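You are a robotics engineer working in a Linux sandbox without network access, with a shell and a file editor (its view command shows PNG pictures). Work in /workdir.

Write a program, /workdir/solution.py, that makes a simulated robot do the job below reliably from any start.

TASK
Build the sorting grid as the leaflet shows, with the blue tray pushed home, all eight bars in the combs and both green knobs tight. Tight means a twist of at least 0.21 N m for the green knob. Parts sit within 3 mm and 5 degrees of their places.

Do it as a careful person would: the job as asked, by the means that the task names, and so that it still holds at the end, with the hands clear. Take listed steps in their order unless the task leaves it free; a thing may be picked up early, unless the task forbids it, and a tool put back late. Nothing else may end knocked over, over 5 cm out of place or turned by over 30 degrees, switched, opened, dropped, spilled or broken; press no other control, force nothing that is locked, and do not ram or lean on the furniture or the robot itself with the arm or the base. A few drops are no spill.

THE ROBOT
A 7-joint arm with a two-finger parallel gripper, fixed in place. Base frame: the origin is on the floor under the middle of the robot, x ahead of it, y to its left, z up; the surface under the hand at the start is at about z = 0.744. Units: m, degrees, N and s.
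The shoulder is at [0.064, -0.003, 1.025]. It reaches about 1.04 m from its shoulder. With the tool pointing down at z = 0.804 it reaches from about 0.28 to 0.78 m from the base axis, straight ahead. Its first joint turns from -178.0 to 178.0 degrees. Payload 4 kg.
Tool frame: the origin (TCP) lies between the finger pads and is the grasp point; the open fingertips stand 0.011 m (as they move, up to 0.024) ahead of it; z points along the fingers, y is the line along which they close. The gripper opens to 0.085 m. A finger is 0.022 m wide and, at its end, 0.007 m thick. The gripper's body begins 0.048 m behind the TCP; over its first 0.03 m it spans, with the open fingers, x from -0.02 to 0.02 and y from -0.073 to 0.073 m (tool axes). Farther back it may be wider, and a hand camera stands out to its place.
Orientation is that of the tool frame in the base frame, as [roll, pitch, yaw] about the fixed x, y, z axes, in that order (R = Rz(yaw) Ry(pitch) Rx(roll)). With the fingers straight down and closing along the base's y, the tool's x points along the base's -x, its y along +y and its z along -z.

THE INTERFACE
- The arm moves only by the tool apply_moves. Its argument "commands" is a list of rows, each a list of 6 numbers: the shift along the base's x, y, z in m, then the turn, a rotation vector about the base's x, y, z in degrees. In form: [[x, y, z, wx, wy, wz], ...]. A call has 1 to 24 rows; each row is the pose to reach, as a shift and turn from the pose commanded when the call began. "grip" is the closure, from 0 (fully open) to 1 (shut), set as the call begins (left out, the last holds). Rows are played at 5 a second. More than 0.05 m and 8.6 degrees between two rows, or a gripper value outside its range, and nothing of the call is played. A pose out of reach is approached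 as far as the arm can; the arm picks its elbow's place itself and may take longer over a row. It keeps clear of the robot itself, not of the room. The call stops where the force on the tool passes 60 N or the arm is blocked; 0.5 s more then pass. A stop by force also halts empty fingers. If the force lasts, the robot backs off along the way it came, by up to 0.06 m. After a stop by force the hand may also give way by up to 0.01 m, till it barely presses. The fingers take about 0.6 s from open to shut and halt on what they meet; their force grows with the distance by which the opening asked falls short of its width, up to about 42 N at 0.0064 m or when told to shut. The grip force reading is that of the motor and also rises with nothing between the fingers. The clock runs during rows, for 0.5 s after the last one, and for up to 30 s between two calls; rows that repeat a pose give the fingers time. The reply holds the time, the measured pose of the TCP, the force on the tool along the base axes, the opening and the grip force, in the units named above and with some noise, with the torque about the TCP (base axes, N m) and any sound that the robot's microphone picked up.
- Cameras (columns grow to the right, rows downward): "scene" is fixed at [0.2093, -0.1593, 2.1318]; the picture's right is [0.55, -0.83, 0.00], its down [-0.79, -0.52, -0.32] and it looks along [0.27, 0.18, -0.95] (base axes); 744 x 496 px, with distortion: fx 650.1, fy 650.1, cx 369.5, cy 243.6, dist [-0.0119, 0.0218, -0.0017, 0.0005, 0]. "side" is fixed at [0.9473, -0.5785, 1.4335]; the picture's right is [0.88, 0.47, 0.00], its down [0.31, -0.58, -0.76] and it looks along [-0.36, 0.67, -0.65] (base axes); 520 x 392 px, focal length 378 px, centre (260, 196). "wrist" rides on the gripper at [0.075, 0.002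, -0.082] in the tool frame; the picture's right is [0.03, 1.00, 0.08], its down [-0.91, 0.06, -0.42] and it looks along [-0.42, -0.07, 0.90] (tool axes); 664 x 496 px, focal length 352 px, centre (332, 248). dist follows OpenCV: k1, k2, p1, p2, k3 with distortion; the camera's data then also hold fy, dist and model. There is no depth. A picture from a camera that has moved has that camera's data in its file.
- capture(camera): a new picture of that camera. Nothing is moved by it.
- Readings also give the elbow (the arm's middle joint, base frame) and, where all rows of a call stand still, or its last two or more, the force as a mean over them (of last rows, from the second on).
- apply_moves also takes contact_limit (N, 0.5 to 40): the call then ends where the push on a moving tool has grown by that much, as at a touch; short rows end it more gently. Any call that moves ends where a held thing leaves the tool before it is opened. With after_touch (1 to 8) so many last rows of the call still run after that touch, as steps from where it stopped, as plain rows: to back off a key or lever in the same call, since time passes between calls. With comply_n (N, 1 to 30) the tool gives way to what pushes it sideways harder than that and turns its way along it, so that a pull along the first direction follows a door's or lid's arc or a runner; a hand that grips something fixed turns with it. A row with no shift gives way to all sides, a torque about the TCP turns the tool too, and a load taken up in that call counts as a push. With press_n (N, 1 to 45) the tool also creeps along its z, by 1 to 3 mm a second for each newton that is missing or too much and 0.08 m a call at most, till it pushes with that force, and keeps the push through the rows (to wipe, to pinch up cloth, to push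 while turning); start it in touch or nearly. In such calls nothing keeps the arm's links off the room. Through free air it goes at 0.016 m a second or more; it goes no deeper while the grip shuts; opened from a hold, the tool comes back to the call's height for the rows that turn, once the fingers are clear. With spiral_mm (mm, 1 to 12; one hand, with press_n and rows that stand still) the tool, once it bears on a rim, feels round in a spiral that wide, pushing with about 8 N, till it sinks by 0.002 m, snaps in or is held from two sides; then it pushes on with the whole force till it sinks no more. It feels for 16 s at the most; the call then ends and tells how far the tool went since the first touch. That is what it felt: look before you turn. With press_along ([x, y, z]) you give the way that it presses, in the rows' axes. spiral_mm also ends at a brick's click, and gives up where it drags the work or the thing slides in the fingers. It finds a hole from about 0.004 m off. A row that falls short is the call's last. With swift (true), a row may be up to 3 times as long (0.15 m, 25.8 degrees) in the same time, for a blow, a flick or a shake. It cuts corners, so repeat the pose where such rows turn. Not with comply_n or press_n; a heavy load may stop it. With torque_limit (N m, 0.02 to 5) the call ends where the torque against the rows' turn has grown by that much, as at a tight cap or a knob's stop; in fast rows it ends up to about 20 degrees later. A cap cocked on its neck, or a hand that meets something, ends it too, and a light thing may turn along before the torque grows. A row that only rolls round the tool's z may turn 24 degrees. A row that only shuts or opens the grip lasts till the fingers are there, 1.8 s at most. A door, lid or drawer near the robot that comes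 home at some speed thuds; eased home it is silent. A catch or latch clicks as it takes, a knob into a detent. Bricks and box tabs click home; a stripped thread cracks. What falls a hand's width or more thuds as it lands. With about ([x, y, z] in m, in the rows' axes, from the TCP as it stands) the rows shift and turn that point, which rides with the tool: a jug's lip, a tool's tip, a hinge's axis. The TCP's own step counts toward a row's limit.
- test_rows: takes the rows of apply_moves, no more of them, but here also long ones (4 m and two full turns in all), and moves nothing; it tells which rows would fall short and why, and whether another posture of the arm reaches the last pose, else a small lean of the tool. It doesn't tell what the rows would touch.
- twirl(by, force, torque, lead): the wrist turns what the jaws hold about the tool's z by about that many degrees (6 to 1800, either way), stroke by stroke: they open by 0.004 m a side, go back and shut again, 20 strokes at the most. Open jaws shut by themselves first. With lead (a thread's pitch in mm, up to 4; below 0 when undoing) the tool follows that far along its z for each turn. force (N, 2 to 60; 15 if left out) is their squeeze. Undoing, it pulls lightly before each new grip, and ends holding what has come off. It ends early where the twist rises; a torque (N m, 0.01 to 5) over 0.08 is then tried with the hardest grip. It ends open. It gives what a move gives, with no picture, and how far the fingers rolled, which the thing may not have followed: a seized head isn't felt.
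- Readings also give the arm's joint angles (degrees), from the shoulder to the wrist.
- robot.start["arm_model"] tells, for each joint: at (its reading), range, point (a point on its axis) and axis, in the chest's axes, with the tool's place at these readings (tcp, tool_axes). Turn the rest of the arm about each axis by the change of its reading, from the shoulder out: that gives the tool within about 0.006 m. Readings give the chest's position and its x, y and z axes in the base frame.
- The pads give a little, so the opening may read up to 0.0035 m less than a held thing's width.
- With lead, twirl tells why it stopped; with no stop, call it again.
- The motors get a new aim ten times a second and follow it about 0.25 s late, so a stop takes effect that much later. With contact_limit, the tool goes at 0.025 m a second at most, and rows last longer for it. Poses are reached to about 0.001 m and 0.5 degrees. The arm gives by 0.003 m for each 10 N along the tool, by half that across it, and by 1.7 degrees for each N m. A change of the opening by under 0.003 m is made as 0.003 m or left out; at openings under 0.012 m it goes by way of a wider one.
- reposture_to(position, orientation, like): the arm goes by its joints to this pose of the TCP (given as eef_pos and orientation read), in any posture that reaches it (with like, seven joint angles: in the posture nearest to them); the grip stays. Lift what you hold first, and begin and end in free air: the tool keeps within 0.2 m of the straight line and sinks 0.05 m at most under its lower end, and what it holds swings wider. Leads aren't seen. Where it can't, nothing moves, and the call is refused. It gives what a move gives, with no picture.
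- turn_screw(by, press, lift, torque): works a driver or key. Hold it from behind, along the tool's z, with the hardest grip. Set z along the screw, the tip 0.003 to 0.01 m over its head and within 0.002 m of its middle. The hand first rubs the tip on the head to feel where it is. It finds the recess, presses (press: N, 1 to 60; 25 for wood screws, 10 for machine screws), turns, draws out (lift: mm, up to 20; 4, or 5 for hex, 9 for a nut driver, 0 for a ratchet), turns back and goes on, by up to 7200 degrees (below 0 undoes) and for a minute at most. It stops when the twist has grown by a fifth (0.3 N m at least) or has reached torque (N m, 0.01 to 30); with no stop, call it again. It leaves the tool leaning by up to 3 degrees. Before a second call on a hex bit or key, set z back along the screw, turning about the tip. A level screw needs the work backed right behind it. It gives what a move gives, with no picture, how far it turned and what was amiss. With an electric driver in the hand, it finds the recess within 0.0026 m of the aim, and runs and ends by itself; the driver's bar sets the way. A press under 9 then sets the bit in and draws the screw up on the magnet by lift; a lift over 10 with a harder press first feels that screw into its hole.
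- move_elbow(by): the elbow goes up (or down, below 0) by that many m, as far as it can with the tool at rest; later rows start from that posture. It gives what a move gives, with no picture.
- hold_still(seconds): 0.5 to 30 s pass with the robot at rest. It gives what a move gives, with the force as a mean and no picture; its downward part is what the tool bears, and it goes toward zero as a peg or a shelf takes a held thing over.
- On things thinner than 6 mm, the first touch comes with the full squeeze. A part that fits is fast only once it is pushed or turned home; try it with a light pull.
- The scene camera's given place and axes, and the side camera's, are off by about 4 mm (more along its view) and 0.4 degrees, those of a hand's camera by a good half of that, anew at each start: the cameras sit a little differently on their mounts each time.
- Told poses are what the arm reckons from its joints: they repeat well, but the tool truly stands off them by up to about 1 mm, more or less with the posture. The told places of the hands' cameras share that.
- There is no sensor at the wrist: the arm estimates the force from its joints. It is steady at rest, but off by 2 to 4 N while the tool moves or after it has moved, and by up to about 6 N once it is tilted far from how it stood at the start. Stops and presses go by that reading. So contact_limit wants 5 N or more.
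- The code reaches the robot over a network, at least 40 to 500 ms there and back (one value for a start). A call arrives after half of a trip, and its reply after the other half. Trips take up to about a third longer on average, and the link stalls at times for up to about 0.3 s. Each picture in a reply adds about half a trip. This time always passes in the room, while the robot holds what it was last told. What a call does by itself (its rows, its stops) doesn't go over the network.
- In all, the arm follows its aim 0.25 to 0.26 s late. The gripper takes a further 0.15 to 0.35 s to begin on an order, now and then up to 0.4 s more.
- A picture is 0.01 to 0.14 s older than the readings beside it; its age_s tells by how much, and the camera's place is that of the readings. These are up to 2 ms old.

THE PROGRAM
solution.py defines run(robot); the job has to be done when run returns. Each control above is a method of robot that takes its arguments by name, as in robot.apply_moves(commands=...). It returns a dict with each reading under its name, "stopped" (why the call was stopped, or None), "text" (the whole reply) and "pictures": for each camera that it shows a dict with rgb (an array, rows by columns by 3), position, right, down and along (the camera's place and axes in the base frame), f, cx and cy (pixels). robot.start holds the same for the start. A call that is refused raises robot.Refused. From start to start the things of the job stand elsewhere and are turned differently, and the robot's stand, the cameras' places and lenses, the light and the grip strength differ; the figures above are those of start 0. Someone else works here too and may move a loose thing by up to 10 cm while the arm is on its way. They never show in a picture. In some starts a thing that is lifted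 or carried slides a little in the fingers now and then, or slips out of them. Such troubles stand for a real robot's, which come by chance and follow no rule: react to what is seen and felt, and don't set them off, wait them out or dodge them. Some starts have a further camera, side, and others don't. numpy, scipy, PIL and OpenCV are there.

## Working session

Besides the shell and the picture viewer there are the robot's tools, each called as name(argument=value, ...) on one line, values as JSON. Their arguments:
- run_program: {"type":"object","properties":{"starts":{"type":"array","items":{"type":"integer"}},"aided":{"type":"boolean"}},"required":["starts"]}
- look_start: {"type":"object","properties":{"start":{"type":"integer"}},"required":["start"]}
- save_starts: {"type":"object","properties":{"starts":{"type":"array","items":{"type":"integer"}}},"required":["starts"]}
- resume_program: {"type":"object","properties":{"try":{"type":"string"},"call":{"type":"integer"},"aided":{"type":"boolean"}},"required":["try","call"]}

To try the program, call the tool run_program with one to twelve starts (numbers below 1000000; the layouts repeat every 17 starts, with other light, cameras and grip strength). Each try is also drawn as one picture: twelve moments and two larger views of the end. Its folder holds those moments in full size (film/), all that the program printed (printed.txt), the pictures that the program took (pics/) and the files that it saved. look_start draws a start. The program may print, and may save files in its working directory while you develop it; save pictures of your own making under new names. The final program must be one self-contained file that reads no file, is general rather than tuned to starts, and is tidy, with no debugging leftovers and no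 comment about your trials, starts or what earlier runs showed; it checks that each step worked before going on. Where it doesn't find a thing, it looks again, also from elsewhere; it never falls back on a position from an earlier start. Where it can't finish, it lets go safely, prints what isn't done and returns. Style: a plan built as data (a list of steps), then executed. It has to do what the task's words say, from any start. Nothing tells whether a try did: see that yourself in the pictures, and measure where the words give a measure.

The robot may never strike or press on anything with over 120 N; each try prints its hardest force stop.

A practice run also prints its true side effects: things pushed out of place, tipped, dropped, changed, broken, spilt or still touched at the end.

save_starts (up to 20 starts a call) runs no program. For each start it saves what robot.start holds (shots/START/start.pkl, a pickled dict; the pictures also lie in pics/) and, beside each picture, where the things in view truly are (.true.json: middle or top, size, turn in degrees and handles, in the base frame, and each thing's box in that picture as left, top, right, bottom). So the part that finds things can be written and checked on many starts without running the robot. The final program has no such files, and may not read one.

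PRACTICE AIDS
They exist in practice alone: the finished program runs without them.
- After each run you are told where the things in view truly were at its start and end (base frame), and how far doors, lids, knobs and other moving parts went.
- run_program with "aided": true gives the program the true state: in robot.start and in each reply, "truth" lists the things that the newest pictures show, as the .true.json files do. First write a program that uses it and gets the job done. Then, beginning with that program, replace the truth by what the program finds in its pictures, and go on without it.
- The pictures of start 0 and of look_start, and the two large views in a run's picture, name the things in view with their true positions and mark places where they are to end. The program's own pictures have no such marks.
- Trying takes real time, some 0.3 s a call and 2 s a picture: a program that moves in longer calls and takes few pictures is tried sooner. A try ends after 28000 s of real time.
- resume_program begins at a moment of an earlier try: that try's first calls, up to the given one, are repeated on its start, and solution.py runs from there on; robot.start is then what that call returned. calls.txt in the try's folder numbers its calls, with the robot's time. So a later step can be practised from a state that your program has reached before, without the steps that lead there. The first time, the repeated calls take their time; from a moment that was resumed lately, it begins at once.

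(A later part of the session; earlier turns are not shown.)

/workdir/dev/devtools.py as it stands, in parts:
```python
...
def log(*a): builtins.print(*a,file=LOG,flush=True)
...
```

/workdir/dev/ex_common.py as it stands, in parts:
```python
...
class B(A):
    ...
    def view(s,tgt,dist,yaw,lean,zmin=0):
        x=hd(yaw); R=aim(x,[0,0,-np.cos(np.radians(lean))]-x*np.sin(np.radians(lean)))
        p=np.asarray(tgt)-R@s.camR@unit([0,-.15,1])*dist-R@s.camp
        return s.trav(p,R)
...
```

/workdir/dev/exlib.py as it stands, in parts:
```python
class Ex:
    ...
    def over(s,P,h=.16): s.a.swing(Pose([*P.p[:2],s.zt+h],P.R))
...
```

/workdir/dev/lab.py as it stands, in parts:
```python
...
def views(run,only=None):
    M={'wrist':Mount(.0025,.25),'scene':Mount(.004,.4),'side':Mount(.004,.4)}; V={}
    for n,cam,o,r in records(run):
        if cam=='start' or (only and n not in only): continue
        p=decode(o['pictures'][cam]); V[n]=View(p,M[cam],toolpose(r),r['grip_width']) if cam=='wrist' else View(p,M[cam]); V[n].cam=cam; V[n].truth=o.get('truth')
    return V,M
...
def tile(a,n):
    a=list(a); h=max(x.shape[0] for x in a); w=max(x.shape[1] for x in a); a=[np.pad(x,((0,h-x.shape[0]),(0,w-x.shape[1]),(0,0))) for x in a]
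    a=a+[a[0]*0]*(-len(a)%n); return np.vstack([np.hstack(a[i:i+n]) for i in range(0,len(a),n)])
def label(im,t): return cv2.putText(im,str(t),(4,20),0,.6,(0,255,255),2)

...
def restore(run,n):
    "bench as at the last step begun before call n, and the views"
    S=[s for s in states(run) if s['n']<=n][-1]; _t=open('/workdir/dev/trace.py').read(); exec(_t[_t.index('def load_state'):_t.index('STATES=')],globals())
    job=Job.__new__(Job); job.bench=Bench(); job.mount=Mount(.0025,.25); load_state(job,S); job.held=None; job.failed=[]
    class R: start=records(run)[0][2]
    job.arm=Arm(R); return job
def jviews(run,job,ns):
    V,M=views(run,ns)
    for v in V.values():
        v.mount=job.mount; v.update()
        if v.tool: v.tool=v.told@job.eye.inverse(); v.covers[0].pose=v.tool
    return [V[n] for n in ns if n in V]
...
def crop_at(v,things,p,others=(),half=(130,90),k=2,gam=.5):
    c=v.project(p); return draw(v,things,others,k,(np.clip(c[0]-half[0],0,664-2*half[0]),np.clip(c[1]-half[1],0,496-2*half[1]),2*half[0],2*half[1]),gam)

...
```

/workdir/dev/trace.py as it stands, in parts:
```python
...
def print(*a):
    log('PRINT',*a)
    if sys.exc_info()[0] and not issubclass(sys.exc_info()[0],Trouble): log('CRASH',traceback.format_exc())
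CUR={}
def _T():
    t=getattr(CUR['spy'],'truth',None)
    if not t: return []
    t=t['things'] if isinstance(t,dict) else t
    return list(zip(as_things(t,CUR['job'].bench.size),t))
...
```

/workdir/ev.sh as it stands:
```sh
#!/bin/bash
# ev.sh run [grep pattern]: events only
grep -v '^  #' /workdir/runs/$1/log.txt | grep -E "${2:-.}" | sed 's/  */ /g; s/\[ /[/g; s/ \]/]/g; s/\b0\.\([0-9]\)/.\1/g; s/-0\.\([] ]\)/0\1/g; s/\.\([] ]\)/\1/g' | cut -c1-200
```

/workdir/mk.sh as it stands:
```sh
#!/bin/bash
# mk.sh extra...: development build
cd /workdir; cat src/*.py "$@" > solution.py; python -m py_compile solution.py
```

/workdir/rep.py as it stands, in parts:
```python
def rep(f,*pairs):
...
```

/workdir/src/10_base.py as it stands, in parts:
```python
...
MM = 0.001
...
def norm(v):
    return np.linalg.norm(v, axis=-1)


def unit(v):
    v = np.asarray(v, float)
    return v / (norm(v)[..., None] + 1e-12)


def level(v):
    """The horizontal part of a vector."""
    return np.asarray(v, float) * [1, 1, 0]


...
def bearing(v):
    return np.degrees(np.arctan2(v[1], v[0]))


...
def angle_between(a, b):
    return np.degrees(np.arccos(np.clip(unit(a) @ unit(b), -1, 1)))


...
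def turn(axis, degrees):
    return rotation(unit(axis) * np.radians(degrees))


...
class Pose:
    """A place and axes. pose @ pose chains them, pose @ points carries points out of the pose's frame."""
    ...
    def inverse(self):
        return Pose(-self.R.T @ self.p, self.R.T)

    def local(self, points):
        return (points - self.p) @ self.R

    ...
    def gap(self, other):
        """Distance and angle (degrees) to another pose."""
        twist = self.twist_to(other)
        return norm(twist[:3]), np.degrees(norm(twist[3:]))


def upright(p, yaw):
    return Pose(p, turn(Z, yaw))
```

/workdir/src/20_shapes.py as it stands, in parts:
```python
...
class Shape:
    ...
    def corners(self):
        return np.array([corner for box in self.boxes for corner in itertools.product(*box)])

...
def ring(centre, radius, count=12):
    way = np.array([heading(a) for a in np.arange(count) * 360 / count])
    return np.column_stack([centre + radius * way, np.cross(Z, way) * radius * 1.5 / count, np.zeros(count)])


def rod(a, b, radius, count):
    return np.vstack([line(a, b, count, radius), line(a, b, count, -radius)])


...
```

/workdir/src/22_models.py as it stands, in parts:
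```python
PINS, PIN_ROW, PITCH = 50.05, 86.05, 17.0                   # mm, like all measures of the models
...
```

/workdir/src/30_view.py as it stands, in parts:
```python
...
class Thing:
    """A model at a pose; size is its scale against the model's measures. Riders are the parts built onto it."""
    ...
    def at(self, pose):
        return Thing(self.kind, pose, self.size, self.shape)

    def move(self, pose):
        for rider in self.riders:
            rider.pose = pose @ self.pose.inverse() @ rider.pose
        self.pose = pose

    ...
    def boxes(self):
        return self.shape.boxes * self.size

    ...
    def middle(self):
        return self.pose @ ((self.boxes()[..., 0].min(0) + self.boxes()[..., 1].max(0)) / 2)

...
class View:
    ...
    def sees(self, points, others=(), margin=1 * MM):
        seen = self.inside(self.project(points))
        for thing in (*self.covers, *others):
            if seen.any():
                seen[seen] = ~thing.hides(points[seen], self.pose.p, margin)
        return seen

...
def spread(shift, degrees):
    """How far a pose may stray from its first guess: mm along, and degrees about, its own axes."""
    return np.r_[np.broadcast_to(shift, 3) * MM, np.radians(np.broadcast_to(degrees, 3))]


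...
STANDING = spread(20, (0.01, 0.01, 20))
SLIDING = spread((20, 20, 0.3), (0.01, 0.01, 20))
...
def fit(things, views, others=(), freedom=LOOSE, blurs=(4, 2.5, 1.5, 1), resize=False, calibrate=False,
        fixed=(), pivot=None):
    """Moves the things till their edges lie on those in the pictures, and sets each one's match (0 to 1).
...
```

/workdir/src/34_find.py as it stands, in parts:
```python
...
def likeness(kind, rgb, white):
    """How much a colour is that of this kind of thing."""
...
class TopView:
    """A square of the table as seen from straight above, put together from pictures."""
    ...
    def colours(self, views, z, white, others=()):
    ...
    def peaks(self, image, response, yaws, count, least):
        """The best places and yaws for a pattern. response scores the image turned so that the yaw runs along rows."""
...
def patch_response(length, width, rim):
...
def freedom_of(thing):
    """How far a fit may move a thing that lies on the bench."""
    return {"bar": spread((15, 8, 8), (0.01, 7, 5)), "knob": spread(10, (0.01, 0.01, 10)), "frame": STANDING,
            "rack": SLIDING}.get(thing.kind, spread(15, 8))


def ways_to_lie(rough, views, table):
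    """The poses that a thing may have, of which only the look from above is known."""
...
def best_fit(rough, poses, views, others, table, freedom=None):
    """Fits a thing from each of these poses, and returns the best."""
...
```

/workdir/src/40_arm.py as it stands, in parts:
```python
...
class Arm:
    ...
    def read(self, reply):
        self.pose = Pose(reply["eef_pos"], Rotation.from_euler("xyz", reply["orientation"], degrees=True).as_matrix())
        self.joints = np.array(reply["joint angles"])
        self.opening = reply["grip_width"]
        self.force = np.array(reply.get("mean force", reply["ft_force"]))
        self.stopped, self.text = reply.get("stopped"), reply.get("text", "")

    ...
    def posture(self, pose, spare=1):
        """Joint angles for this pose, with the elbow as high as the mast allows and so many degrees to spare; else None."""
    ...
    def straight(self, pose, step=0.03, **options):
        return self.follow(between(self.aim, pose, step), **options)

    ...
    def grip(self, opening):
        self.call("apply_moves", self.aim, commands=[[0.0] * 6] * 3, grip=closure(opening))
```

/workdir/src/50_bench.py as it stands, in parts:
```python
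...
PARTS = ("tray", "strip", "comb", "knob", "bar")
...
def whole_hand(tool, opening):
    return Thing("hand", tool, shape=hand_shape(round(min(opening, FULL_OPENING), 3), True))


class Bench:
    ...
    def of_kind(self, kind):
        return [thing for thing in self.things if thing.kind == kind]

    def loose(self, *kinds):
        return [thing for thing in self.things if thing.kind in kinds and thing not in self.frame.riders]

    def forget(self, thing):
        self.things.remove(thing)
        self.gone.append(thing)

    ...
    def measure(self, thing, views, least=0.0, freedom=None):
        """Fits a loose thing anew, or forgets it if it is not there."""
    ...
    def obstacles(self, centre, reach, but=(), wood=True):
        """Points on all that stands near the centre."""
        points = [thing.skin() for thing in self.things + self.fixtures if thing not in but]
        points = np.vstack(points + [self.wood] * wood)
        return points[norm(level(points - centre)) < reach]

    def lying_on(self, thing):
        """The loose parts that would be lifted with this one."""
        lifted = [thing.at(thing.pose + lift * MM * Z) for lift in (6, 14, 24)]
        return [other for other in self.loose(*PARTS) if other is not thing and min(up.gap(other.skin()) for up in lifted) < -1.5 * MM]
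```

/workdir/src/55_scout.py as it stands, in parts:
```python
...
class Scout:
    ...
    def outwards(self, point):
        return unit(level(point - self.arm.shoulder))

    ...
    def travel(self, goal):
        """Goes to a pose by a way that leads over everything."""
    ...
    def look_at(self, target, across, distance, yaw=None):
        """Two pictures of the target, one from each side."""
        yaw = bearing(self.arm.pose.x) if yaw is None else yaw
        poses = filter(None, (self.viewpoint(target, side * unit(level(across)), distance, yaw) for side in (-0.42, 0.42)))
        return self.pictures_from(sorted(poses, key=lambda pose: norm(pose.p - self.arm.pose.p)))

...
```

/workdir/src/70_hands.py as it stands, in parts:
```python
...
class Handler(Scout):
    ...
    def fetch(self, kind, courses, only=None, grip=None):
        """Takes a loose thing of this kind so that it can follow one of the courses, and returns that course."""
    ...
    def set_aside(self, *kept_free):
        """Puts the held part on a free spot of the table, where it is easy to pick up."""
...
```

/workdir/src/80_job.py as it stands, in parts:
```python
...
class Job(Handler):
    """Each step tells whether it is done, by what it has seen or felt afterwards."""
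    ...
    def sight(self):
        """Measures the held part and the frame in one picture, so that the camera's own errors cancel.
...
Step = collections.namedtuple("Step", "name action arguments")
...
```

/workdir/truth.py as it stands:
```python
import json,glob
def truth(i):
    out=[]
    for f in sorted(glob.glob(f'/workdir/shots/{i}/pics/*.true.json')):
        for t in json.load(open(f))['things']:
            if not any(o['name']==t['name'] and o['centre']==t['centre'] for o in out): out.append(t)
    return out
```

```bash
cd /workdir && cat dev/trace.py; sed -n '/def as_things/,$p' dev/devtools.py; cat dev/stop.py rep.py
```

```text
# ======================= tracing (development only)
import traceback, builtins
import sys
def print(*a):
    log('PRINT',*a)
    if sys.exc_info()[0] and not issubclass(sys.exc_info()[0],Trouble): log('CRASH',traceback.format_exc())
CUR={}
def _T():
    t=getattr(CUR['spy'],'truth',None)
    if not t: return []
    t=t['things'] if isinstance(t,dict) else t
    return list(zip(as_things(t,CUR['job'].bench.size),t))
def err(t):
    "truth minus estimate, in the thing's axes, of the bounding middle"
    c=[(u,r) for u,r in _T() if u.kind==t.kind]
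    if not c: return ''
    u,r=min(c,key=lambda c:norm(np.array(c[1]['centre'])-t.middle()))
    return 'err%s'%((np.array(r['centre'])-t.middle())@t.pose.R*1e3).round(1)+(' tilt%s'%r['tilt'] if r['tilt'] else '')
def desc(t): return '%s(%.0f,%.0f,%.1f|%.0f)t%.1f'%(t.kind,*(t.pose.p[:2]*1e3),(t.pose.p[2]-CUR['job'].bench.table)*1e3,bearing(t.pose.x),t.trust)
def hook(cls,name,after,before=None):
    f=getattr(cls,name)
    def g(s,*a,**k):
        b=before(s,*a,**k) if before else None; t0=time.process_time(); r=f(s,*a,**k); CUR['cpu']=time.process_time()-t0
        try: after(s,r,b,*a,**k)
        except Exception: log('HOOK',traceback.format_exc())
        return r
    setattr(cls,name,g)
hook(Bench,'search',lambda s,r,b,*a,**k:[log('+found',desc(t),err(t) if len(a[0])<5 else '') for t in s.things if t not in b and s.outline is not None],lambda s,*a,**k:list(s.things))
hook(Bench,'measure',lambda s,r,b,t,v,least=0,f=None:(least!=-1 or not r or norm(b.p-t.pose.p)>.003) and least!=0 and log('measure',desc(t),'ok' if r else 'GONE',tw(b,t.pose).round(1),err(t)),lambda s,t,*a:t.pose)
hook(Bench,'calibrate',lambda s,r,b,v:log('calib size %.4f table %.4f match %.2f'%(s.size,s.table,s.frame.match),v[0].mount.twist*[1e3,1e3,1e3,57,57,57],err(s.frame),len(s.things)))
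hook(Bench,'map_leaflets',lambda s,r,b,v:log('leaflets',*[(f.shape.boxes[0,0].round(2).tolist(),'%.2f'%f.pose.z[2],str(s.frame.pose.local(f.pose.p))) for f in s.fixtures[1:]]))
hook(Scout,'survey',lambda s,r,b:log('survey',' '.join('%s%.1f'%(t.kind[0],t.trust) for t in s.bench.things[1:]),'MISSING' if len(s.bench.things)<18 else ''))
def _g(s,g,b,t,*a):
    if g is None: log('grasp NONE',desc(t),'cpu%.1f'%CUR['cpu']); return
    log('grasp',t.kind,'cost %.1f open %.0f'%(g.cost,g.opening*1e3),'tips',(g.hold.local(tip_ahead(g.width)*Z)*1e3).round(),'pitch %.0f roll %.0f'%(np.degrees(np.arcsin(g.hold.z[0])),np.degrees(np.arcsin(g.tool.y@t.pose.z))),'INDIRECT' if s.onward_cost(t,g.hold,g.width,a[0])>9 else '','SWIVEL %.0f'%np.degrees(np.arcsin(g.tool.y@t.pose.x)) if g.swivel else '','r %.2f cpu%.1f'%(norm(level(t.pose.p-s.arm.shoulder)),CUR['cpu']))
hook(Planner,'grasp',_g)
hook(Handler,'gauge',lambda s,r,b,v:log('gauge',s.held.kind,tw(b,s.hold).round(1),'m%.2f'%s.held.match,err(s.held)),lambda s,v:s.hold)
hook(Handler,'seize',lambda s,r,b,*a:r or log('pick FAILED'))
hook(Handler,'let_go',lambda s,r,b,*a:0,lambda s,*a:log('let go',s.held.kind,(s.bench.frame.pose.local((s.arm.pose@s.hold).p)/MM/s.bench.size).round(1)))
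hook(Handler,'set_aside',lambda s,r,b,*a:log('SET ASIDE'))
hook(Job,'sight',lambda s,r,b:log('sight frame',tw(b,s.bench.frame.pose)[[0,1,2,5]].round(1),'m%.2f'%s.bench.frame.match,err(s.bench.frame)),lambda s:s.bench.frame.pose)
hook(Scout,'look_at_frame',lambda s,r,b,*a:log('frame',tw(b,s.bench.frame.pose)[[0,1,2,5]].round(1),'m%.2f'%s.bench.frame.match,err(s.bench.frame)),lambda s,*a:s.bench.frame.pose)
hook(Planner,'shove',lambda s,r,b,t:log('SHOVE',desc(t),r and r[1]*1e3,'cpu%.1f'%CUR['cpu']))
hook(Handler,'push',lambda s,r,b,p,d,l:log('push',(d*1e3).round(1),'gone',(r*1e3).round(1)))
hook(Job,'review',lambda s,r,b,t,p:log('review',t.kind,'ok' if r else 'NOT',tw(s.seat(t.kind,p),t.pose).round(1)))
hook(Job,'gauge_in_frame',lambda s,r,b,t,p,v:log('gauge_in',r or 'NOT','%.1f'%trust(t,v,s.bench.things,s.bench.white),err(t)))
hook(Job,'thread_on',lambda s,r,b,*a:r or log('THREAD FAILED'))
hook(Job,'build_in',lambda s,r,b,t,p:log('BUILT',t.kind,p))
hook(Job,'find_mouth',lambda s,r,b:(not r or b.gap(s.hold)[1]>.1) and log('MOUTH',r,tw(b,s.hold)[3:]),lambda s:s.hold)
_carry=carry_out
def save_state(job):
    keep={k:v for k,v in job.__dict__.items() if k not in('robot','arm','frame_views')}
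    def enc(o):
        if isinstance(o,Thing): return ('T',id(o),o.kind,o.pose.p.tolist(),o.pose.R.tolist(),float(o.size),float(o.trust),(o.shape.boxes/MM).reshape(-1,6).tolist() if o.kind=='leaflet' else None)
    b=job.bench
    return dict(n=CUR['spy'].n,mount=job.mount.twist.tolist(),eye=(job.eye.p.tolist(),job.eye.R.tolist()),table=float(b.table),size=float(b.size),white=b.white.tolist(),things=[enc(t) for t in b.things],fixtures=[enc(t) for t in b.fixtures],built={k:id(t) for k,t in job.built.items()},outline=b.outline.tolist(),wood=(b.wood[:,:2]*1e3).round().astype(np.int16).tobytes())
def load_state(job,S):
    job.held_shape=None
    b=job.bench; job.mount.twist[:]=S['mount']; job.eye=Pose(*S['eye']); job.pictures_taken=30; b.table,b.size,b.white=S['table'],S['size'],np.array(S['white'],np.float32); ids={}
    def dec(e):
        t=ids[e[1]]=Thing(e[2],Pose(e[3],e[4]),e[5],Shape(bulk=e[7]) if e[7] else None); t.trust=e[6]; return t
    b.things=[dec(e) for e in S['things']]; b.fixtures=[dec(e) for e in S['fixtures']]; b.frame=b.of_kind('frame')[0]
    job.built={k:ids[i] for k,i in S['built'].items()}; b.frame.riders=list(job.built.values()); b.outline=np.array(S['outline'],np.float32)
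    w=np.frombuffer(S['wood'],np.int16).reshape(-1,2)*MM; b.wood=np.c_[w,np.full(len(w),b.table+BOARD_TOP)]
STATES=[]; RESUME=None; STOP=None
def carry_out(job,step):
    global RESUME
    CUR['job']=job
    if RESUME:
        if step.name!=RESUME['step']: return True
        load_state(job,RESUME); RESUME=None; job.frame_views=(job.bench.frame.pose,[job.picture()])
    if STOP and STOP in step.name: raise SystemExit
    log('=====',step.name,'#%d t%.0f/%.0f'%(CUR['spy'].n,CUR['spy'].last['clock'],time.time()-CUR['spy'].t))
    if job.frame_views: STATES.append({**save_state(job),'step':step.name}); pickle.dump(STATES,open('states.pk','wb'))
    return _carry(job,step)
_run=run
def run(robot):
    CUR['spy']=Spy(robot)
    try: _run(CUR['spy'])
    except SystemExit: pass
    except Exception: log('CRASH',traceback.format_exc())
def as_things(T,s=None):
    s=s or [t for t in T if 'frame' in t['name']][0]['size'][0]/.194; out=[]
    for t in T:
        k=t['name'].split()[-1]; c=np.array(t['centre']); p=c-Z*t['size'][2]/2
        if k=='tray': P=upright(p,t['yaw'])@Pose([0,.014*s,0])
        elif k in('comb','strip'): P=upright(p,t['yaw']+90)@Pose([0,-.0075*s,0])
        elif k=='bar': P=upright(c,t['yaw'])
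        else: P=upright(p,t['yaw'])
        out.append(Thing(k,P,s))
    return out
def tw(a,b): return (a.twist_to(b)*[1e3,1e3,1e3,57.3,57.3,57.3]).round(2)
STOP="right comb"
def rep(f,*pairs):
    import glob
    f=glob.glob('/workdir/src/'+f+'*')[0] if f[0].isdigit() else '/workdir/'+f
    s=open(f).read()
    for a,b in zip(pairs[::2],pairs[1::2]):
        if isinstance(a,tuple):
            i=s.index(a[0]); j=s.index(a[1],i+1) if a[1] else len(s); s=s[:i]+b+s[j:]
        else:
            assert s.count(a)==1,(s.count(a),a); s=s.replace(a,b)
    open(f,'w').write(s)
```

```bash
cd /workdir && mkdir -p old/src6 && cp src/*.py old/src6/ && cat > dev/exp_drop.py <<'EOF'

def free_spot(job):
    bench=job.bench
    pts=bench.obstacles(bench.frame.pose.p,1,[job.held],wood=False); tree=cKDTree(level(pts))
    spots=bench.frame.pose@np.array([(x,y,0) for x,y in itertools.product(np.arange(-.4,.41,.02),repeat=2)])
    ok=[(min(tree.query(level(s))[0],cv2.pointPolygonTest(bench.outline,tuple(s[:2].tolist()),True)),tuple(s)) for s in spots if .3<norm(level(s-job.arm.shoulder))<.62]
    return np.array(max(ok)[1])
def drop(job,kind,roll,height):
    arm,bench=job.arm,job.bench
    fresh=[t for t in bench.loose(kind) if t in CUR.setdefault('orig',list(bench.things))]
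    if not fresh: return True
    job.fetch(kind,None,min(fresh,key=lambda t:len(bench.lying_on(t)))); t=job.held; spot=free_spot(job); best=None
    for yaw in range(0,360,20):
        P=upright(spot,yaw)@Pose(R=turn(job.hold.inverse().x if kind=='knob' else X,roll)); tool=P@job.hold.inverse()
        tool+=max(bench.table+height-t.at(P).corners()[:,2].min(),bench.table+.03-whole_hand(tool,.06).corners()[:,2].min())*Z
        j=arm.posture(tool,3)
        if j is not None and arm.posture(tool+.1*Z,3) is not None:
            g=whole_hand(tool,.06).gap(bench.obstacles(spot,.5,[t]),.02)
            if g>.005 and(best is None or abs(j[6])+abs(j[4])<best[0]): best=(abs(j[6])+abs(j[4]),tool)
    if best is None: log('NO DROP POSE'); job.set_aside(); return True
    job.travel(best[1]); t.move(arm.pose@job.hold); job.held=None; arm.grip(.06); bench.forget(t)
    arm.straight(arm.aim+-.04*arm.aim.z); arm.straight(arm.aim+.05*Z)
    n=CUR['spy'].n; job.look_at(spot,np.cross(Z,job.outwards(spot)),.4)
    r=min([r for u,r in _T() if u.kind==kind],key=lambda r:norm(level(r['centre']-spot)))
    job.look_at(np.array(r['centre']),np.cross(Z,job.outwards(spot)),.26)
    log('DROPPED',kind,roll,height,'calls',n,CUR['spy'].n,{k:v for k,v in r.items() if k in('centre','tilt','yaw')},'table %.3f'%bench.table,'off',(r['centre']-spot).round(3))
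    bench.fixtures.append(Thing('knob',Pose(r['centre']),1.5))
    return True
def make_plan():
    return [Step("find the parts", Job.survey, ()),*(Step('drop',drop,a) for a in(('knob',0,.115),('knob',50,.115),('strip',65,.02),('comb',-70,.02),('strip',0,.115),('comb',70,.1)))]
EOF
./mk.sh dev/devtools.py dev/trace.py dev/exp_drop.py
```

```text
(no output)
```

run_program(starts=[102,103,104,105], aided=true)

```text
start 102: the program ran to its end; ended at 351 s after 168 calls; force stops 0; side effects: sg clamp1 is still touched; picture: runs/024_start102/film.png
truly, at the start (base frame, m): brown grid frame middle [0.624, 0.186, 0.783], turned -52.0 degrees; blue catch tray middle [0.507, 0.076, 0.761], turned 45.0 degrees; black comb middle [0.299, 0.202, 0.76], turned -147.0 degrees; yellow clamp strip middle [0.356, 0.243, 0.764], turned 11.0 degrees; grid bar middle [0.471, 0.294, 0.754], turned 102.0 degrees; grid bar middle [0.299, 0.397, 0.75], turned 26.0 degrees; grid bar middle [0.386, 0.385, 0.754], turned 40.0 degrees; grid bar middle [0.584, 0.501, 0.75], turned -104.0 degrees; black comb middle [0.643, -0.151, 0.76], turned 41.0 degrees; yellow clamp strip middle [0.672, -0.098, 0.764], turned 35.0 degrees; grid bar middle [0.752, 0.105, 0.75], turned 30.0 degrees; grid bar middle [0.774, -0.256, 0.75], turned -143.0 degrees; grid bar middle [0.799, -0.134, 0.75], turned -55.0 degrees; grid bar middle [0.91, 0.041, 0.75], turned 121.0 degrees; green knob middle [0.38, 0.12, 0.754], turned -79.0 degrees; green knob middle [0.543, -0.064, 0.754], turned -128.0 degrees
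truly, at the end (base frame, m): brown grid frame middle [0.624, 0.186, 0.783], turned -52.0 degrees; blue catch tray middle [0.507, 0.076, 0.761], turned 45.0 degrees; black comb middle [0.299, 0.202, 0.76], turned -147.0 degrees; yellow clamp strip middle [0.356, 0.243, 0.764], turned 11.0 degrees; grid bar middle [0.471, 0.294, 0.754], turned 102.0 degrees; grid bar middle [0.299, 0.397, 0.75], turned 26.0 degrees; grid bar middle [0.386, 0.385, 0.754], turned 40.0 degrees; grid bar middle [0.584, 0.501, 0.75], turned -104.0 degrees; black comb middle [0.641, -0.152, 0.76], turned 42.0 degrees; yellow clamp strip middle [0.422, 0.233, 0.901], turned -169.0 degrees; grid bar middle [0.752, 0.105, 0.75], turned 30.0 degrees; grid bar middle [0.774, -0.256, 0.75], turned -143.0 degrees; grid bar middle [0.799, -0.134, 0.75], turned -55.0 degrees; grid bar middle [0.91, 0.041, 0.75], turned 121.0 degrees; green knob middle [0.631, 0.014, 0.754], turned -107.0 degrees; green knob middle [0.608, -0.031, 0.754], turned -127.0 degrees

start 103: the program ran to its end; ended at 311 s after 172 calls; force stops 0; side effects: sg clamp0 is still touched; picture: runs/024_start103/film.png
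truly, at the start (base frame, m): brown grid frame middle [0.539, 0.348, 0.79], turned -40.0 degrees; blue catch tray middle [0.424, 0.19, 0.765], turned 56.0 degrees; black comb middle [0.237, 0.287, 0.764], turned -116.0 degrees; yellow clamp strip middle [0.26, 0.383, 0.768], turned 42.0 degrees; grid bar middle [0.308, 0.586, 0.752], turned 61.0 degrees; grid bar middle [0.407, 0.475, 0.769], turned 128.0 degrees; grid bar middle [0.488, 0.562, 0.752], turned -37.0 degrees; grid bar middle [0.414, 0.553, 0.769], turned 141.0 degrees; black comb middle [0.703, -0.072, 0.763], turned 57.0 degrees; yellow clamp strip middle [0.649, 0.094, 0.768], turned 44.0 degrees; grid bar middle [0.819, 0.135, 0.752], turned 42.0 degrees; grid bar middle [0.625, 0.168, 0.756], turned 176.0 degrees; grid bar middle [0.74, 0.245, 0.769], turned 140.0 degrees; grid bar middle [0.769, 0.279, 0.769], turned 140.0 degrees; green knob middle [0.135, 0.396, 0.765], turned -123.0 degrees; green knob middle [0.584, 0.075, 0.765], turned -25.0 degrees
truly, at the end (base frame, m): brown grid frame middle [0.539, 0.348, 0.79], turned -40.0 degrees; blue catch tray middle [0.424, 0.19, 0.765], turned 56.0 degrees; black comb middle [0.237, 0.287, 0.764], turned -116.0 degrees; yellow clamp strip middle [0.636, 0.145, 0.911], turned -136.0 degrees; grid bar middle [0.308, 0.586, 0.752], turned 61.0 degrees; grid bar middle [0.407, 0.475, 0.769], turned 127.0 degrees; grid bar middle [0.488, 0.562, 0.752], turned -37.0 degrees; grid bar middle [0.414, 0.553, 0.769], turned 141.0 degrees; black comb middle [0.703, -0.072, 0.763], turned 57.0 degrees; yellow clamp strip middle [0.649, 0.094, 0.768], turned 44.0 degrees; grid bar middle [0.819, 0.135, 0.752], turned 42.0 degrees; grid bar middle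 [0.625, 0.168, 0.756], turned 176.0 degrees; grid bar middle [0.74, 0.245, 0.769], turned 140.0 degrees; grid bar middle [0.769, 0.279, 0.769], turned 140.0 degrees; green knob middle [0.604, 0.04, 0.77], turned -168.0 degrees; green knob middle [0.546, 0.078, 0.765], turned -34.0 degrees

start 104: the program ran to its end; ended at 572 s after 263 calls; force stops 0; side effects: none; picture: runs/024_start104/film.png
truly, at the start (base frame, m): brown grid frame middle [0.49, -0.116, 0.776], turned -86.0 degrees; blue catch tray middle [0.305, -0.13, 0.753], turned -2.0 degrees; black comb middle [0.293, 0.072, 0.752], turned 179.0 degrees; yellow clamp strip middle [0.374, 0.072, 0.755], turned -16.0 degrees; grid bar middle [0.252, 0.148, 0.741], turned 89.0 degrees; grid bar middle [0.464, -0.418, 0.757], turned 104.0 degrees; grid bar middle [0.505, -0.408, 0.757], turned 104.0 degrees; grid bar middle [0.546, -0.398, 0.757], turned 104.0 degrees; black comb middle [0.233, -0.398, 0.752], turned 9.0 degrees; yellow clamp strip middle [0.341, -0.381, 0.755], turned -150.0 degrees; grid bar middle [0.458, 0.144, 0.757], turned 69.0 degrees; grid bar middle [0.498, 0.129, 0.757], turned 69.0 degrees; grid bar middle [0.525, -0.296, 0.741], turned 1.0 degrees; grid bar middle [0.526, -0.254, 0.741], turned -9.0 degrees; green knob middle [0.437, 0.228, 0.745], turned -65.0 degrees; green knob middle [0.211, -0.564, 0.745], turned 86.0 degrees
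truly, at the end (base frame, m): brown grid frame middle [0.49, -0.116, 0.776], turned -86.0 degrees; blue catch tray middle [0.305, -0.129, 0.753], turned -2.0 degrees; black comb middle [0.349, 0.148, 0.752], turned 146.0 degrees; yellow clamp strip middle [0.324, -0.256, 0.74], turned 124.0 degrees; grid bar middle [0.252, 0.148, 0.741], turned 89.0 degrees; grid bar middle [0.464, -0.418, 0.757], turned 104.0 degrees; grid bar middle [0.505, -0.408, 0.757], turned 104.0 degrees; grid bar middle [0.546, -0.398, 0.757], turned 104.0 degrees; black comb middle [0.236, -0.49, 0.751], turned -18.0 degrees; yellow clamp strip middle [0.348, -0.452, 0.752], turned -154.0 degrees; grid bar middle [0.458, 0.144, 0.757], turned 69.0 degrees; grid bar middle [0.498, 0.129, 0.757], turned 69.0 degrees; grid bar middle [0.525, -0.296, 0.741], turned 1.0 degrees; grid bar middle [0.526, -0.254, 0.741], turned -9.0 degrees; green knob middle [0.397, -0.143, 0.75], turned 146.0 degrees; green knob middle [0.394, -0.281, 0.75], turned 147.0 degrees

start 105: the program ran to its end; ended at 429 s after 227 calls; force stops 0; side effects: none; picture: runs/024_start105/film.png
truly, at the start (base frame, m): brown grid frame middle [0.568, 0.313, 0.787], turned -44.0 degrees; blue catch tray middle [0.425, 0.153, 0.765], turned -123.0 degrees; black comb middle [0.195, 0.298, 0.756], turned -140.0 degrees; yellow clamp strip middle [0.287, 0.371, 0.768], turned 61.0 degrees; grid bar middle [0.689, 0.117, 0.769], turned 139.0 degrees; grid bar middle [0.716, 0.148, 0.769], turned 139.0 degrees; grid bar middle [0.743, 0.179, 0.769], turned 139.0 degrees; grid bar middle [0.367, 0.43, 0.753], turned 132.0 degrees; black comb middle [0.631, -0.126, 0.762], turned 4.0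 degrees; yellow clamp strip middle [0.619, 0.07, 0.768], turned 32.0 degrees; grid bar middle [0.386, 0.515, 0.769], turned 127.0 degrees; grid bar middle [0.419, 0.539, 0.769], turned 127.0 degrees; grid bar middle [0.552, -0.003, 0.761], turned 154.0 degrees; grid bar middle [0.688, 0.06, 0.753], turned 138.0 degrees; green knob middle [0.226, 0.459, 0.765], turned -118.0 degrees; green knob middle [0.531, -0.07, 0.757], turned -47.0 degrees
truly, at the end (base frame, m): brown grid frame middle [0.568, 0.313, 0.787], turned -44.0 degrees; blue catch tray middle [0.425, 0.153, 0.765], turned -122.0 degrees; black comb middle [0.205, 0.332, 0.764], turned 116.0 degrees; yellow clamp strip middle [0.327, 0.339, 0.76], turned 142.0 degrees; grid bar middle [0.689, 0.117, 0.769], turned 139.0 degrees; grid bar middle [0.716, 0.148, 0.769], turned 139.0 degrees; grid bar middle [0.743, 0.179, 0.769], turned 139.0 degrees; grid bar middle [0.367, 0.43, 0.753], turned 132.0 degrees; black comb middle [0.621, -0.092, 0.764], turned 86.0 degrees; yellow clamp strip middle [0.568, 0.081, 0.765], turned -131.0 degrees; grid bar middle [0.386, 0.515, 0.769], turned 127.0 degrees; grid bar middle [0.419, 0.539, 0.769], turned 127.0 degrees; grid bar middle [0.551, -0.006, 0.761], turned 154.0 degrees; grid bar middle [0.688, 0.06, 0.753], turned 138.0 degrees; green knob middle [0.354, 0.232, 0.757], turned -169.0 degrees; green knob middle [0.506, 0.237, 0.757], turned 113.0 degrees
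```

```bash
cd /workdir && for s in 102 103 104 105; do echo "## $s"; ./ev.sh 024_start$s 'DROP|PRINT|CRASH|STOPPED|SET ASIDE' | uniq -c | cut -c6-190 | head -14; done
```

```text
## 102
 1 DROPPED knob 0 .115 calls 76 84 {'centre': [.631, .014, .754], 'yaw': -107.0, 'tilt': 0} table .744 off [0 0 .01]
 1 PRINT Trouble: the knob is no longer there
 1 DROPPED strip 65 .02 calls 122 130 {'centre': [.658, -.05, .762], 'yaw': 158.0, 'tilt': 11} table .744 off [-.01 .01 .02]
 2 PRINT Trouble: there is no free spot for the strip
 1 PRINT Trouble: the comb is no longer there
 1 PRINT Trouble: there is no free spot for the strip
 1 PRINT Trouble: the comb is no longer there
 1 PRINT Trouble: there is no free spot for the strip
 1 PRINT Trouble: the strip is no longer there
 1 PRINT Trouble: there is no free spot for the strip
 1 PRINT The sorting grid is built.
## 103
 1 DROPPED knob 0 .115 calls 71 79 {'centre': [.546, .078, .765], 'yaw': -34.0, 'tilt': 0} table .746 off [0 0 .02]
 1 DROPPED knob 50 .115 calls 99 108 {'centre': [.604, .04, .77], 'yaw': -168.0, 'tilt': 90} table .746 off [0 .01 .02]
 1 DROPPED strip 65 .02 calls 129 138 {'centre': [.224, .393, .766], 'yaw': 9.0, 'tilt': 9} table .746 off [-.01 0 .02]
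 2 PRINT Trouble: there is no free spot for the strip
 1 PRINT Trouble: the comb is no longer there
 1 PRINT Trouble: there is no free spot for the strip
 1 PRINT Trouble: the comb is no longer there
 1 PRINT Trouble: there is no free spot for the strip
 1 PRINT Trouble: the strip is no longer there
 1 PRINT Trouble: there is no free spot for the strip
 1 PRINT The sorting grid is built.
## 104
 1 DROPPED knob 0 .115 calls 77 85 {'centre': [.397, -.143, .75], 'yaw': 146.0, 'tilt': 90} table .734 off [.01 .14 .02]
 1 DROPPED knob 50 .115 calls 106 114 {'centre': [.394, -.281, .75], 'yaw': 147.0, 'tilt': 90} table .734 off [.01 0 .02]
 1 DROPPED strip 65 .02 calls 134 148 {'centre': [.373, .021, .754], 'yaw': 72.0, 'tilt': 13} table .734 off [-.01 -.02 .02]
 1 SET ASIDE
 1 DROPPED comb -70 .02 calls 198 206 {'centre': [.349, .148, .752], 'yaw': 146.0, 'tilt': 0} table .734 off [0 .01 .02]
 1 DROPPED strip 0 .115 calls 226 234 {'centre': [.347, -.452, .752], 'yaw': -154.0, 'tilt': 5} table .734 off [.01 0 .02]
 1 DROPPED comb 70 .1 calls 254 263 {'centre': [.236, -.49, .751], 'yaw': -18.0, 'tilt': 8} table .734 off [-.02 0 .02]
 1 PRINT The sorting grid is built.
## 105
 1 DROPPED knob 0 .115 calls 75 83 {'centre': [.354, .232, .757], 'yaw': -169.0, 'tilt': 180} table .747 off [.04 -.02 .01]
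 1 DROPPED knob 50 .115 calls 102 110 {'centre': [.354, .232, .757], 'yaw': -169.0, 'tilt': 180} table .747 off [-.04 -.08 .01]
 1 DROPPED strip 65 .02 calls 132 142 {'centre': [.568, .081, .765], 'yaw': -131.0, 'tilt': 10} table .747 off [.01 .01 .02]
 1 DROPPED comb -70 .02 calls 164 172 {'centre': [.621, -.092, .764], 'yaw': 86.0, 'tilt': 0} table .747 off [0 .01 .02]
 1 DROPPED strip 0 .115 calls 190 198 {'centre': [.327, .339, .76], 'yaw': 142.0, 'tilt': 0} table .747 off [.03 -.01 .01]
 1 DROPPED comb 70 .1 calls 219 227 {'centre': [.205, .332, .764], 'yaw': 116.0, 'tilt': 0} table .747 off [-.04 -.04 .02]
 1 PRINT The sorting grid is built.
```

```bash
cd /workdir && cat > /tmp/a.py <<'EOF'
exec(open('/workdir/dev/lab.py').read())
out=[]
for run,a,b,c in (('024_start103',99,108,[.604,.04,.77]),('024_start104',77,85,[.397,-.143,.75]),('024_start104',106,114,[.394,-.281,.75]),('024_start105',75,83,[.354,.232,.757])):
    V,M=views(run,list(range(a,b+1)))
    for n in sorted(V)[-2:]: out.append(label(crop_at(V[n],[],np.array(c),half=(45,45),k=3.6,gam=.7),n))
cv2.imwrite('v/a.png',tile(out,4))
EOF
python /tmp/a.py
```

```text
(no output)
```

View /workdir/v/a.png

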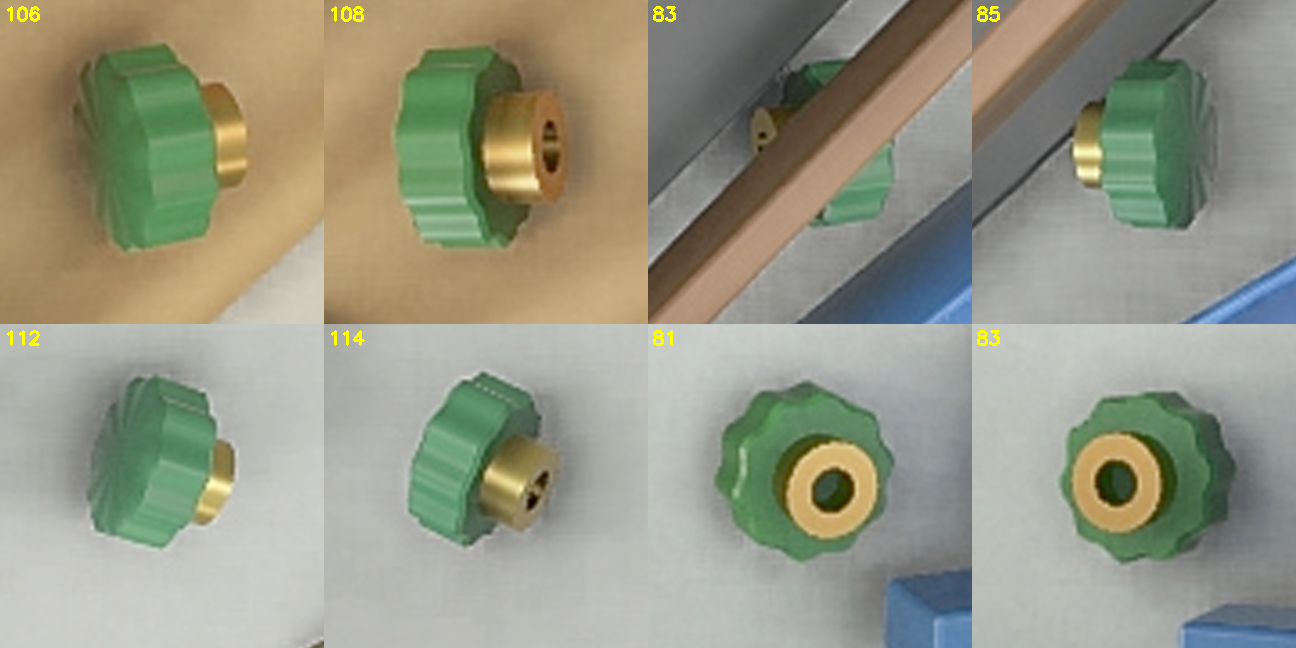

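```bash
cd /workdir && cat > /tmp/e.py <<'EOF'
import sys; sys.path.insert(0,'/workdir')
from rep import rep
rep('22','''    return [ring((x, 0, top), radius, 16) for x, radius in ((-PINS, 3.25), (0, 4.35), (PINS, 3.25))]''',
'''    return [ring((x, 0, z), radius, 16) for x, radius in ((-PINS, 3.25), (0, 4.35), (PINS, 3.25)) for z in (0, top)]''',
'''    bulk = [(-x, x, -y, y, 10, 20.5)''','''    edges += [ring(0 * Z, 8, 24), ring(0 * Z, 3.5), rod(0 * Z, 8 * Z, 8, 3)]
    bulk = [(-x, x, -y, y, 10, 20.5)''')
rep('30','''                towards = unit(level(self.edges[:, :3])) * unit((view.pose.p - points) @ thing.pose.R)
                seen &= (self.edges[:, 2] > 15 * MM) | (towards.sum(1) > 0.12)
''','''                eye, height = unit((view.pose.p - points) @ thing.pose.R), self.edges[:, 2] / MM
                facing = ((unit(level(self.edges[:, :3])) * eye).sum(1) > 0.12) | ((height > 15) == (eye[:, 2] > 0))
                seen &= (facing | (self.edges[:, 6] != 0)) & ((height > 9) | (eye[:, 2] < 0.5))
''','''    def skin(self):
        return self.pose @''','''    def lie(self):
        """The turn, in its own axes, from z to the side that it has on top: none unless it has fallen over."""
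        up = Z @ self.pose.R
        if self.kind == "knob" and up[2] < 0.8:
            return turn(Z, bearing(up)) @ turn(Y, angle_between(up, Z))
        return turn(X, 90 * round(bearing((up[2], -up[1])) / 90) * (self.kind in ("comb", "strip")))

    def fallen(self):
        return self.lie()[2, 2] < 0.9

    def skin(self):
        return self.pose @''')
rep('34','''    off = level(b.middle() - a.middle()) @ a.pose.R
''','''    off = level(b.middle() - a.middle()) @ a.pose.R @ a.lie()
''','''"knob": spread(10, (0.01, 0.01, 10)), "frame": STANDING,
            "rack": SLIDING}''','''"knob": spread(10, 10 if thing.fallen() else (0.01, 0.01, 10)),
            "frame": STANDING, "rack": SLIDING}''',
'''def sunk(''','''def ways_to_fall(rough, floor, last):
    """The poses of a part that has fallen over. A strip's faces look alike: it is taken to point as it last did."""
    if rough.kind == "knob":
        turns = [*itertools.product(range(0, 360, 30), (55, 90)), *itertools.product((0, 12, 24), [180])]
    elif rough.kind == "comb":
        turns = itertools.product((0, 180), (55, -55, 90, -90, 180))
    else:
        turns = [(180 * (rough.pose.x @ last.x < 0), roll) for roll in (55, -55, 90, -90) if rough.kind == "strip"]
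    turned = [rough.at(Pose(R=turn(Z, bearing(rough.pose.x) + yaw) @ turn(X, roll))) for yaw, roll in turns]
    return [thing.pose + level(rough.middle() - thing.middle()) + (floor + lift * MM - thing.corners()[:, 2].min()) * Z
            for thing in turned for lift in (0, 8)]


def sunk(''',
'''    freedom = freedom_of(rough) if freedom is None else freedom
    for thing in tried:
        fit([thing], views, [other for other in others if other is not rough], freedom, blurs)
    best = max(tried, key=lambda thing: thing.match - 25 * sunk(thing, table))
''','''    for thing in tried:
        fit([thing], views, [other for other in others if other is not rough], freedom_of(thing) if freedom is None else freedom, blurs)
    best = max(tried, key=lambda thing: thing.match - 25 * sunk(thing, table) - 0.04 * thing.fallen())
''',
'''    low, high = thing.boxes()[..., 0].min(0), thing.boxes()[..., 1].max(0)
''','''    box = Pose(thing.middle(), thing.pose.R @ thing.lie())
    extent = np.ptp(box.local(thing.corners()), axis=0)
''',
'''thing.pose @ ((low + high) / 2 + 0.2 * high * Z + ring_of * half), views, others, white)
                       for half in (0.3 * (high - low), 0.5 * (high - low) + 0.01))''',
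'''box @ (0.2 * extent * Z + ring_of * half), views, others, white)
                       for half in (0.3 * extent, 0.5 * extent + 0.01))''')
rep('50','''    def search(self''','''    def falls(self, thing, floor):
        """The poses that a part may also have, once one of its kind was lost from sight."""
        lost = [other for other in self.gone if other.kind == thing.kind]
        return ways_to_fall(thing, floor, max(lost, key=lambda other: other.trust).pose) if lost else []

    def search(self''',
'ways_to_lie(rough, shown, floor), shown','ways_to_lie(rough, shown, floor) + self.falls(rough, floor), shown',
'least=0.0, freedom=None):','least=0.0, guesses=()):',
'best_fit(thing, poses, views, self.things, self.table, freedom).pose','best_fit(thing, [*poses, *guesses], views, self.things, self.table).pose')
rep('55','''        for other in [thing] + [other for other in bench.loose(*PARTS, "rack") if other is not thing]:
            if other is thing or all(view.sees(other.corners()).all() for view in views) and norm(other.middle() - centre) < 0.13:
                bench.measure(other, views, least if other is thing else -1)
''','''        bench.measure(thing, views, least, bench.falls(thing, max(bench.table, thing.corners()[:, 2].min() - 4 * MM)))
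        for other in bench.loose(*PARTS, "rack"):
            if other is not thing and norm(other.middle() - centre) < 0.13 and all(view.sees(other.corners()).all() for view in views):
                bench.measure(other, views, -1)
''')
EOF
python /tmp/e.py; grep -n "measure(" src/*.py | cut -c1-150; cat > /tmp/a.py <<'EOF'
exec(open('/workdir/dev/lab.py').read())
out=[]
def d(t,b): return '%s tilt %.0f z %.1f m%.2f t%.1f'%((t.middle()*1e3).round(),angle_between(t.pose.z,Z),(t.corners()[:,2].min()-b.table)*1e3,t.match,t.trust)
for run,a,e,c in (('024_start103',99,108,[.604,.04,.77]),('024_start104',77,85,[.397,-.143,.75]),('024_start104',106,114,[.394,-.281,.75]),('024_start105',75,83,[.354,.232,.757]),('024_start103',71,79,[.546, .078, .765]),('024_start102',76,84,[.631, .014, .754])):
    job=restore(run,a); b=job.bench; V=jviews(run,job,list(range(a,e+1))); c=np.array(c)
    for t in b.of_kind('knob'): b.forget(t)
    t0=time.time(); b.search(V[:2],c,.3,['knob']); print(run,c,'cpu %.1f'%(time.time()-t0))
    for t in b.of_kind('knob'):
        print('   far',d(t,b))
        if norm(t.middle()-c)<.02:
            b.measure(t,V[-2:],.5,b.falls(t,max(b.table,t.corners()[:,2].min()-.004))); print('   near',d(t,b))
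            out+=[crop_at(v,[t],c,half=(40,40),k=2.8,gam=.7) for v in V[-2:]]
cv2.imwrite('v/a.png',tile(out,6))
run='023_start88'; job=restore(run,436); b=job.bench; b.gone=[Thing('strip',upright(0*Z,40))]; c=np.array([.597,.195,.765])
for ns in ([437,439],[441,443],list(range(445,480))):
    V=jviews(run,job,ns); t0=time.time(); b.search(V,c,.3,['strip']); print(len(V),'cpu %.1f'%(time.time()-t0))
    for t in b.loose('strip'): print('  ',d(t,b)); b.things.remove(t)
EOF
python /tmp/a.py
```

```text
src/50_bench.py:59:    def measure(self, thing, views, least=0.0, guesses=()):
src/55_scout.py:162:            bench.measure(thing, best_views(thing, views, 5))
src/55_scout.py:200:        bench.measure(thing, views, least, bench.falls(thing, max(bench.table, thing.corners()[:, 2].min() - 4 * MM)))
src/55_scout.py:203:                bench.measure(other, views, -1)
src/80_job.py:55:        if not (part.kind in PLAY and self.gauge_in_frame(part, place, views) or bench.measure(part, views, -2.5)):
src/80_job.py:84:                if bench.measure(bar, views, -9) and self.sits(bar, slot):
024_start103 [0.6  0.04 0.77] cpu 2.5
   far [546.  78. 765.] tilt 0 z 8.4 m0.82 t6.2
   far [604.  39. 770.] tilt 89 z 9.7 m0.69 t1.8
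   near [604.  39. 770.] tilt 90 z 9.7 m0.69 t0.8
024_start104 [ 0.4  -0.14  0.75] cpu 0.0
024_start104 [ 0.39 -0.28  0.75] cpu 1.3
   far [ 393. -281.  749.] tilt 89 z 0.8 m0.74 t2.6
   near [ 394. -281.  750.] tilt 89 z 1.5 m0.74 t2.0
024_start105 [0.35 0.23 0.76] cpu 2.0
   far [526. -61. 762.] tilt 0 z 5.8 m0.78 t5.0
   far [354. 231. 756.] tilt 177 z -1.5 m0.71 t1.5
   near [354. 232. 757.] tilt 179 z 0.2 m0.71 t0.9
024_start103 [0.55 0.08 0.77] cpu 1.2
   far [546.  78. 765.] tilt 0 z 8.2 m0.81 t6.1
   near [546.  78. 765.] tilt 0 z 8.2 m0.81 t5.9
024_start102 [0.63 0.01 0.75] cpu 2.4
   far [631.  14. 753.] tilt 0 z -0.9 m0.86 t6.6
   near [631.  14. 753.] tilt 0 z -1.0 m0.86 t6.1
   far [543. -63. 753.] tilt 0 z -1.1 m0.88 t6.2
2 cpu 0.1
2 cpu 0.1
17 cpu 0.1
```

View /workdir/v/a.png

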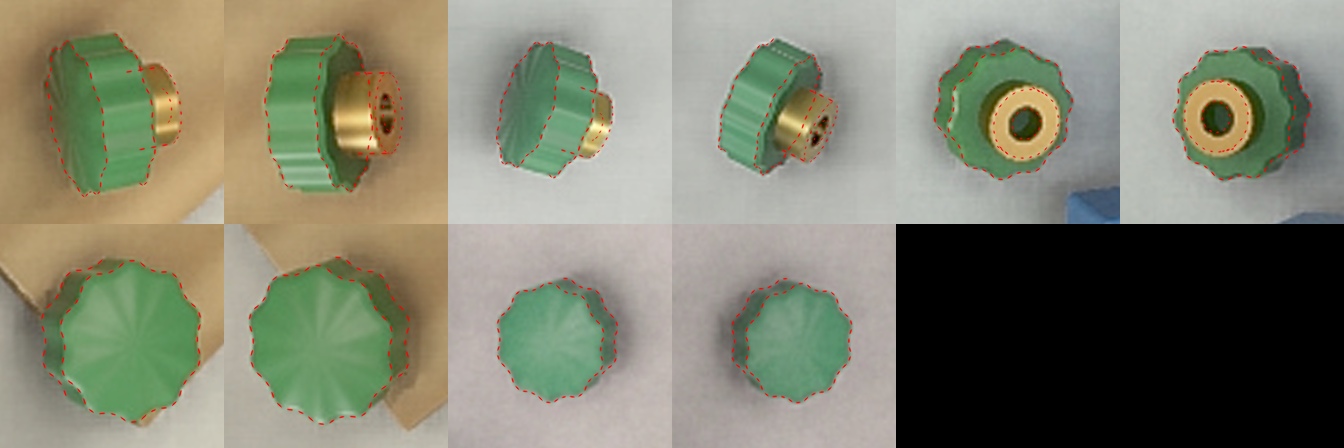

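```bash
cd /workdir && python - <<'EOF'
from rep import rep
rep('22','ring(0 * Z, 8, 24), ring(0 * Z, 3.5), rod(0 * Z, 8 * Z, 8, 3)','ring(0 * Z, 7.5, 24), ring(0 * Z, 3.5), rod(0 * Z, 6 * Z, 7.5, 3)')
EOF
cat > /tmp/a.py <<'EOF'
exec(open('/workdir/dev/lab.py').read())
out=[]
run='023_start88'; job=restore(run,436); b=job.bench; b.gone=[Thing('strip',upright(0*Z,40))]; c=np.array([.597,.195,.765])
for oth in ([],[b.frame,*b.frame.riders]):
  for ns in ([437,439],[441,443],list(range(445,480))):
    V=jviews(run,job,ns); A=TopView(c,.16); t0=time.time(); C=A.colours(V,b.table+.022,b.white,oth); L=likeness('strip',C,b.white)
    print(len(V),'%.2f'%(time.time()-t0),[[ '%.2f %s'%(s,(p.p[:2]*1e3).round()) for s,p in sorted(A.peaks(L,patch_response(.14,w,.016),np.arange(0,180,6),1,.05),key=lambda p:-p[0])[:1]] for w in(.036,.014)])
    out.append(cv2.resize(np.hstack([C[:,:,::-1].clip(0,255).astype(np.uint8),np.repeat((L*255).astype(np.uint8)[...,None],3,2)]),None,fx=1.4,fy=1.4))
cv2.imwrite('v/a.png',tile(out,3))
EOF
python /tmp/a.py
```

```text
2 0.01 [['0.66 [628. 247.]'], ['0.61 [596. 192.]']]
2 0.01 [['0.65 [658. 269.]'], ['0.48 [603. 235.]']]
17 0.03 [['0.65 [628. 264.]'], ['0.63 [598. 196.]']]
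2 0.01 [['0.41 [597. 195.]'], ['0.76 [599. 192.]']]
2 0.01 [[], []]
17 0.06 [['0.21 [598. 196.]'], ['0.56 [598. 196.]']]
```

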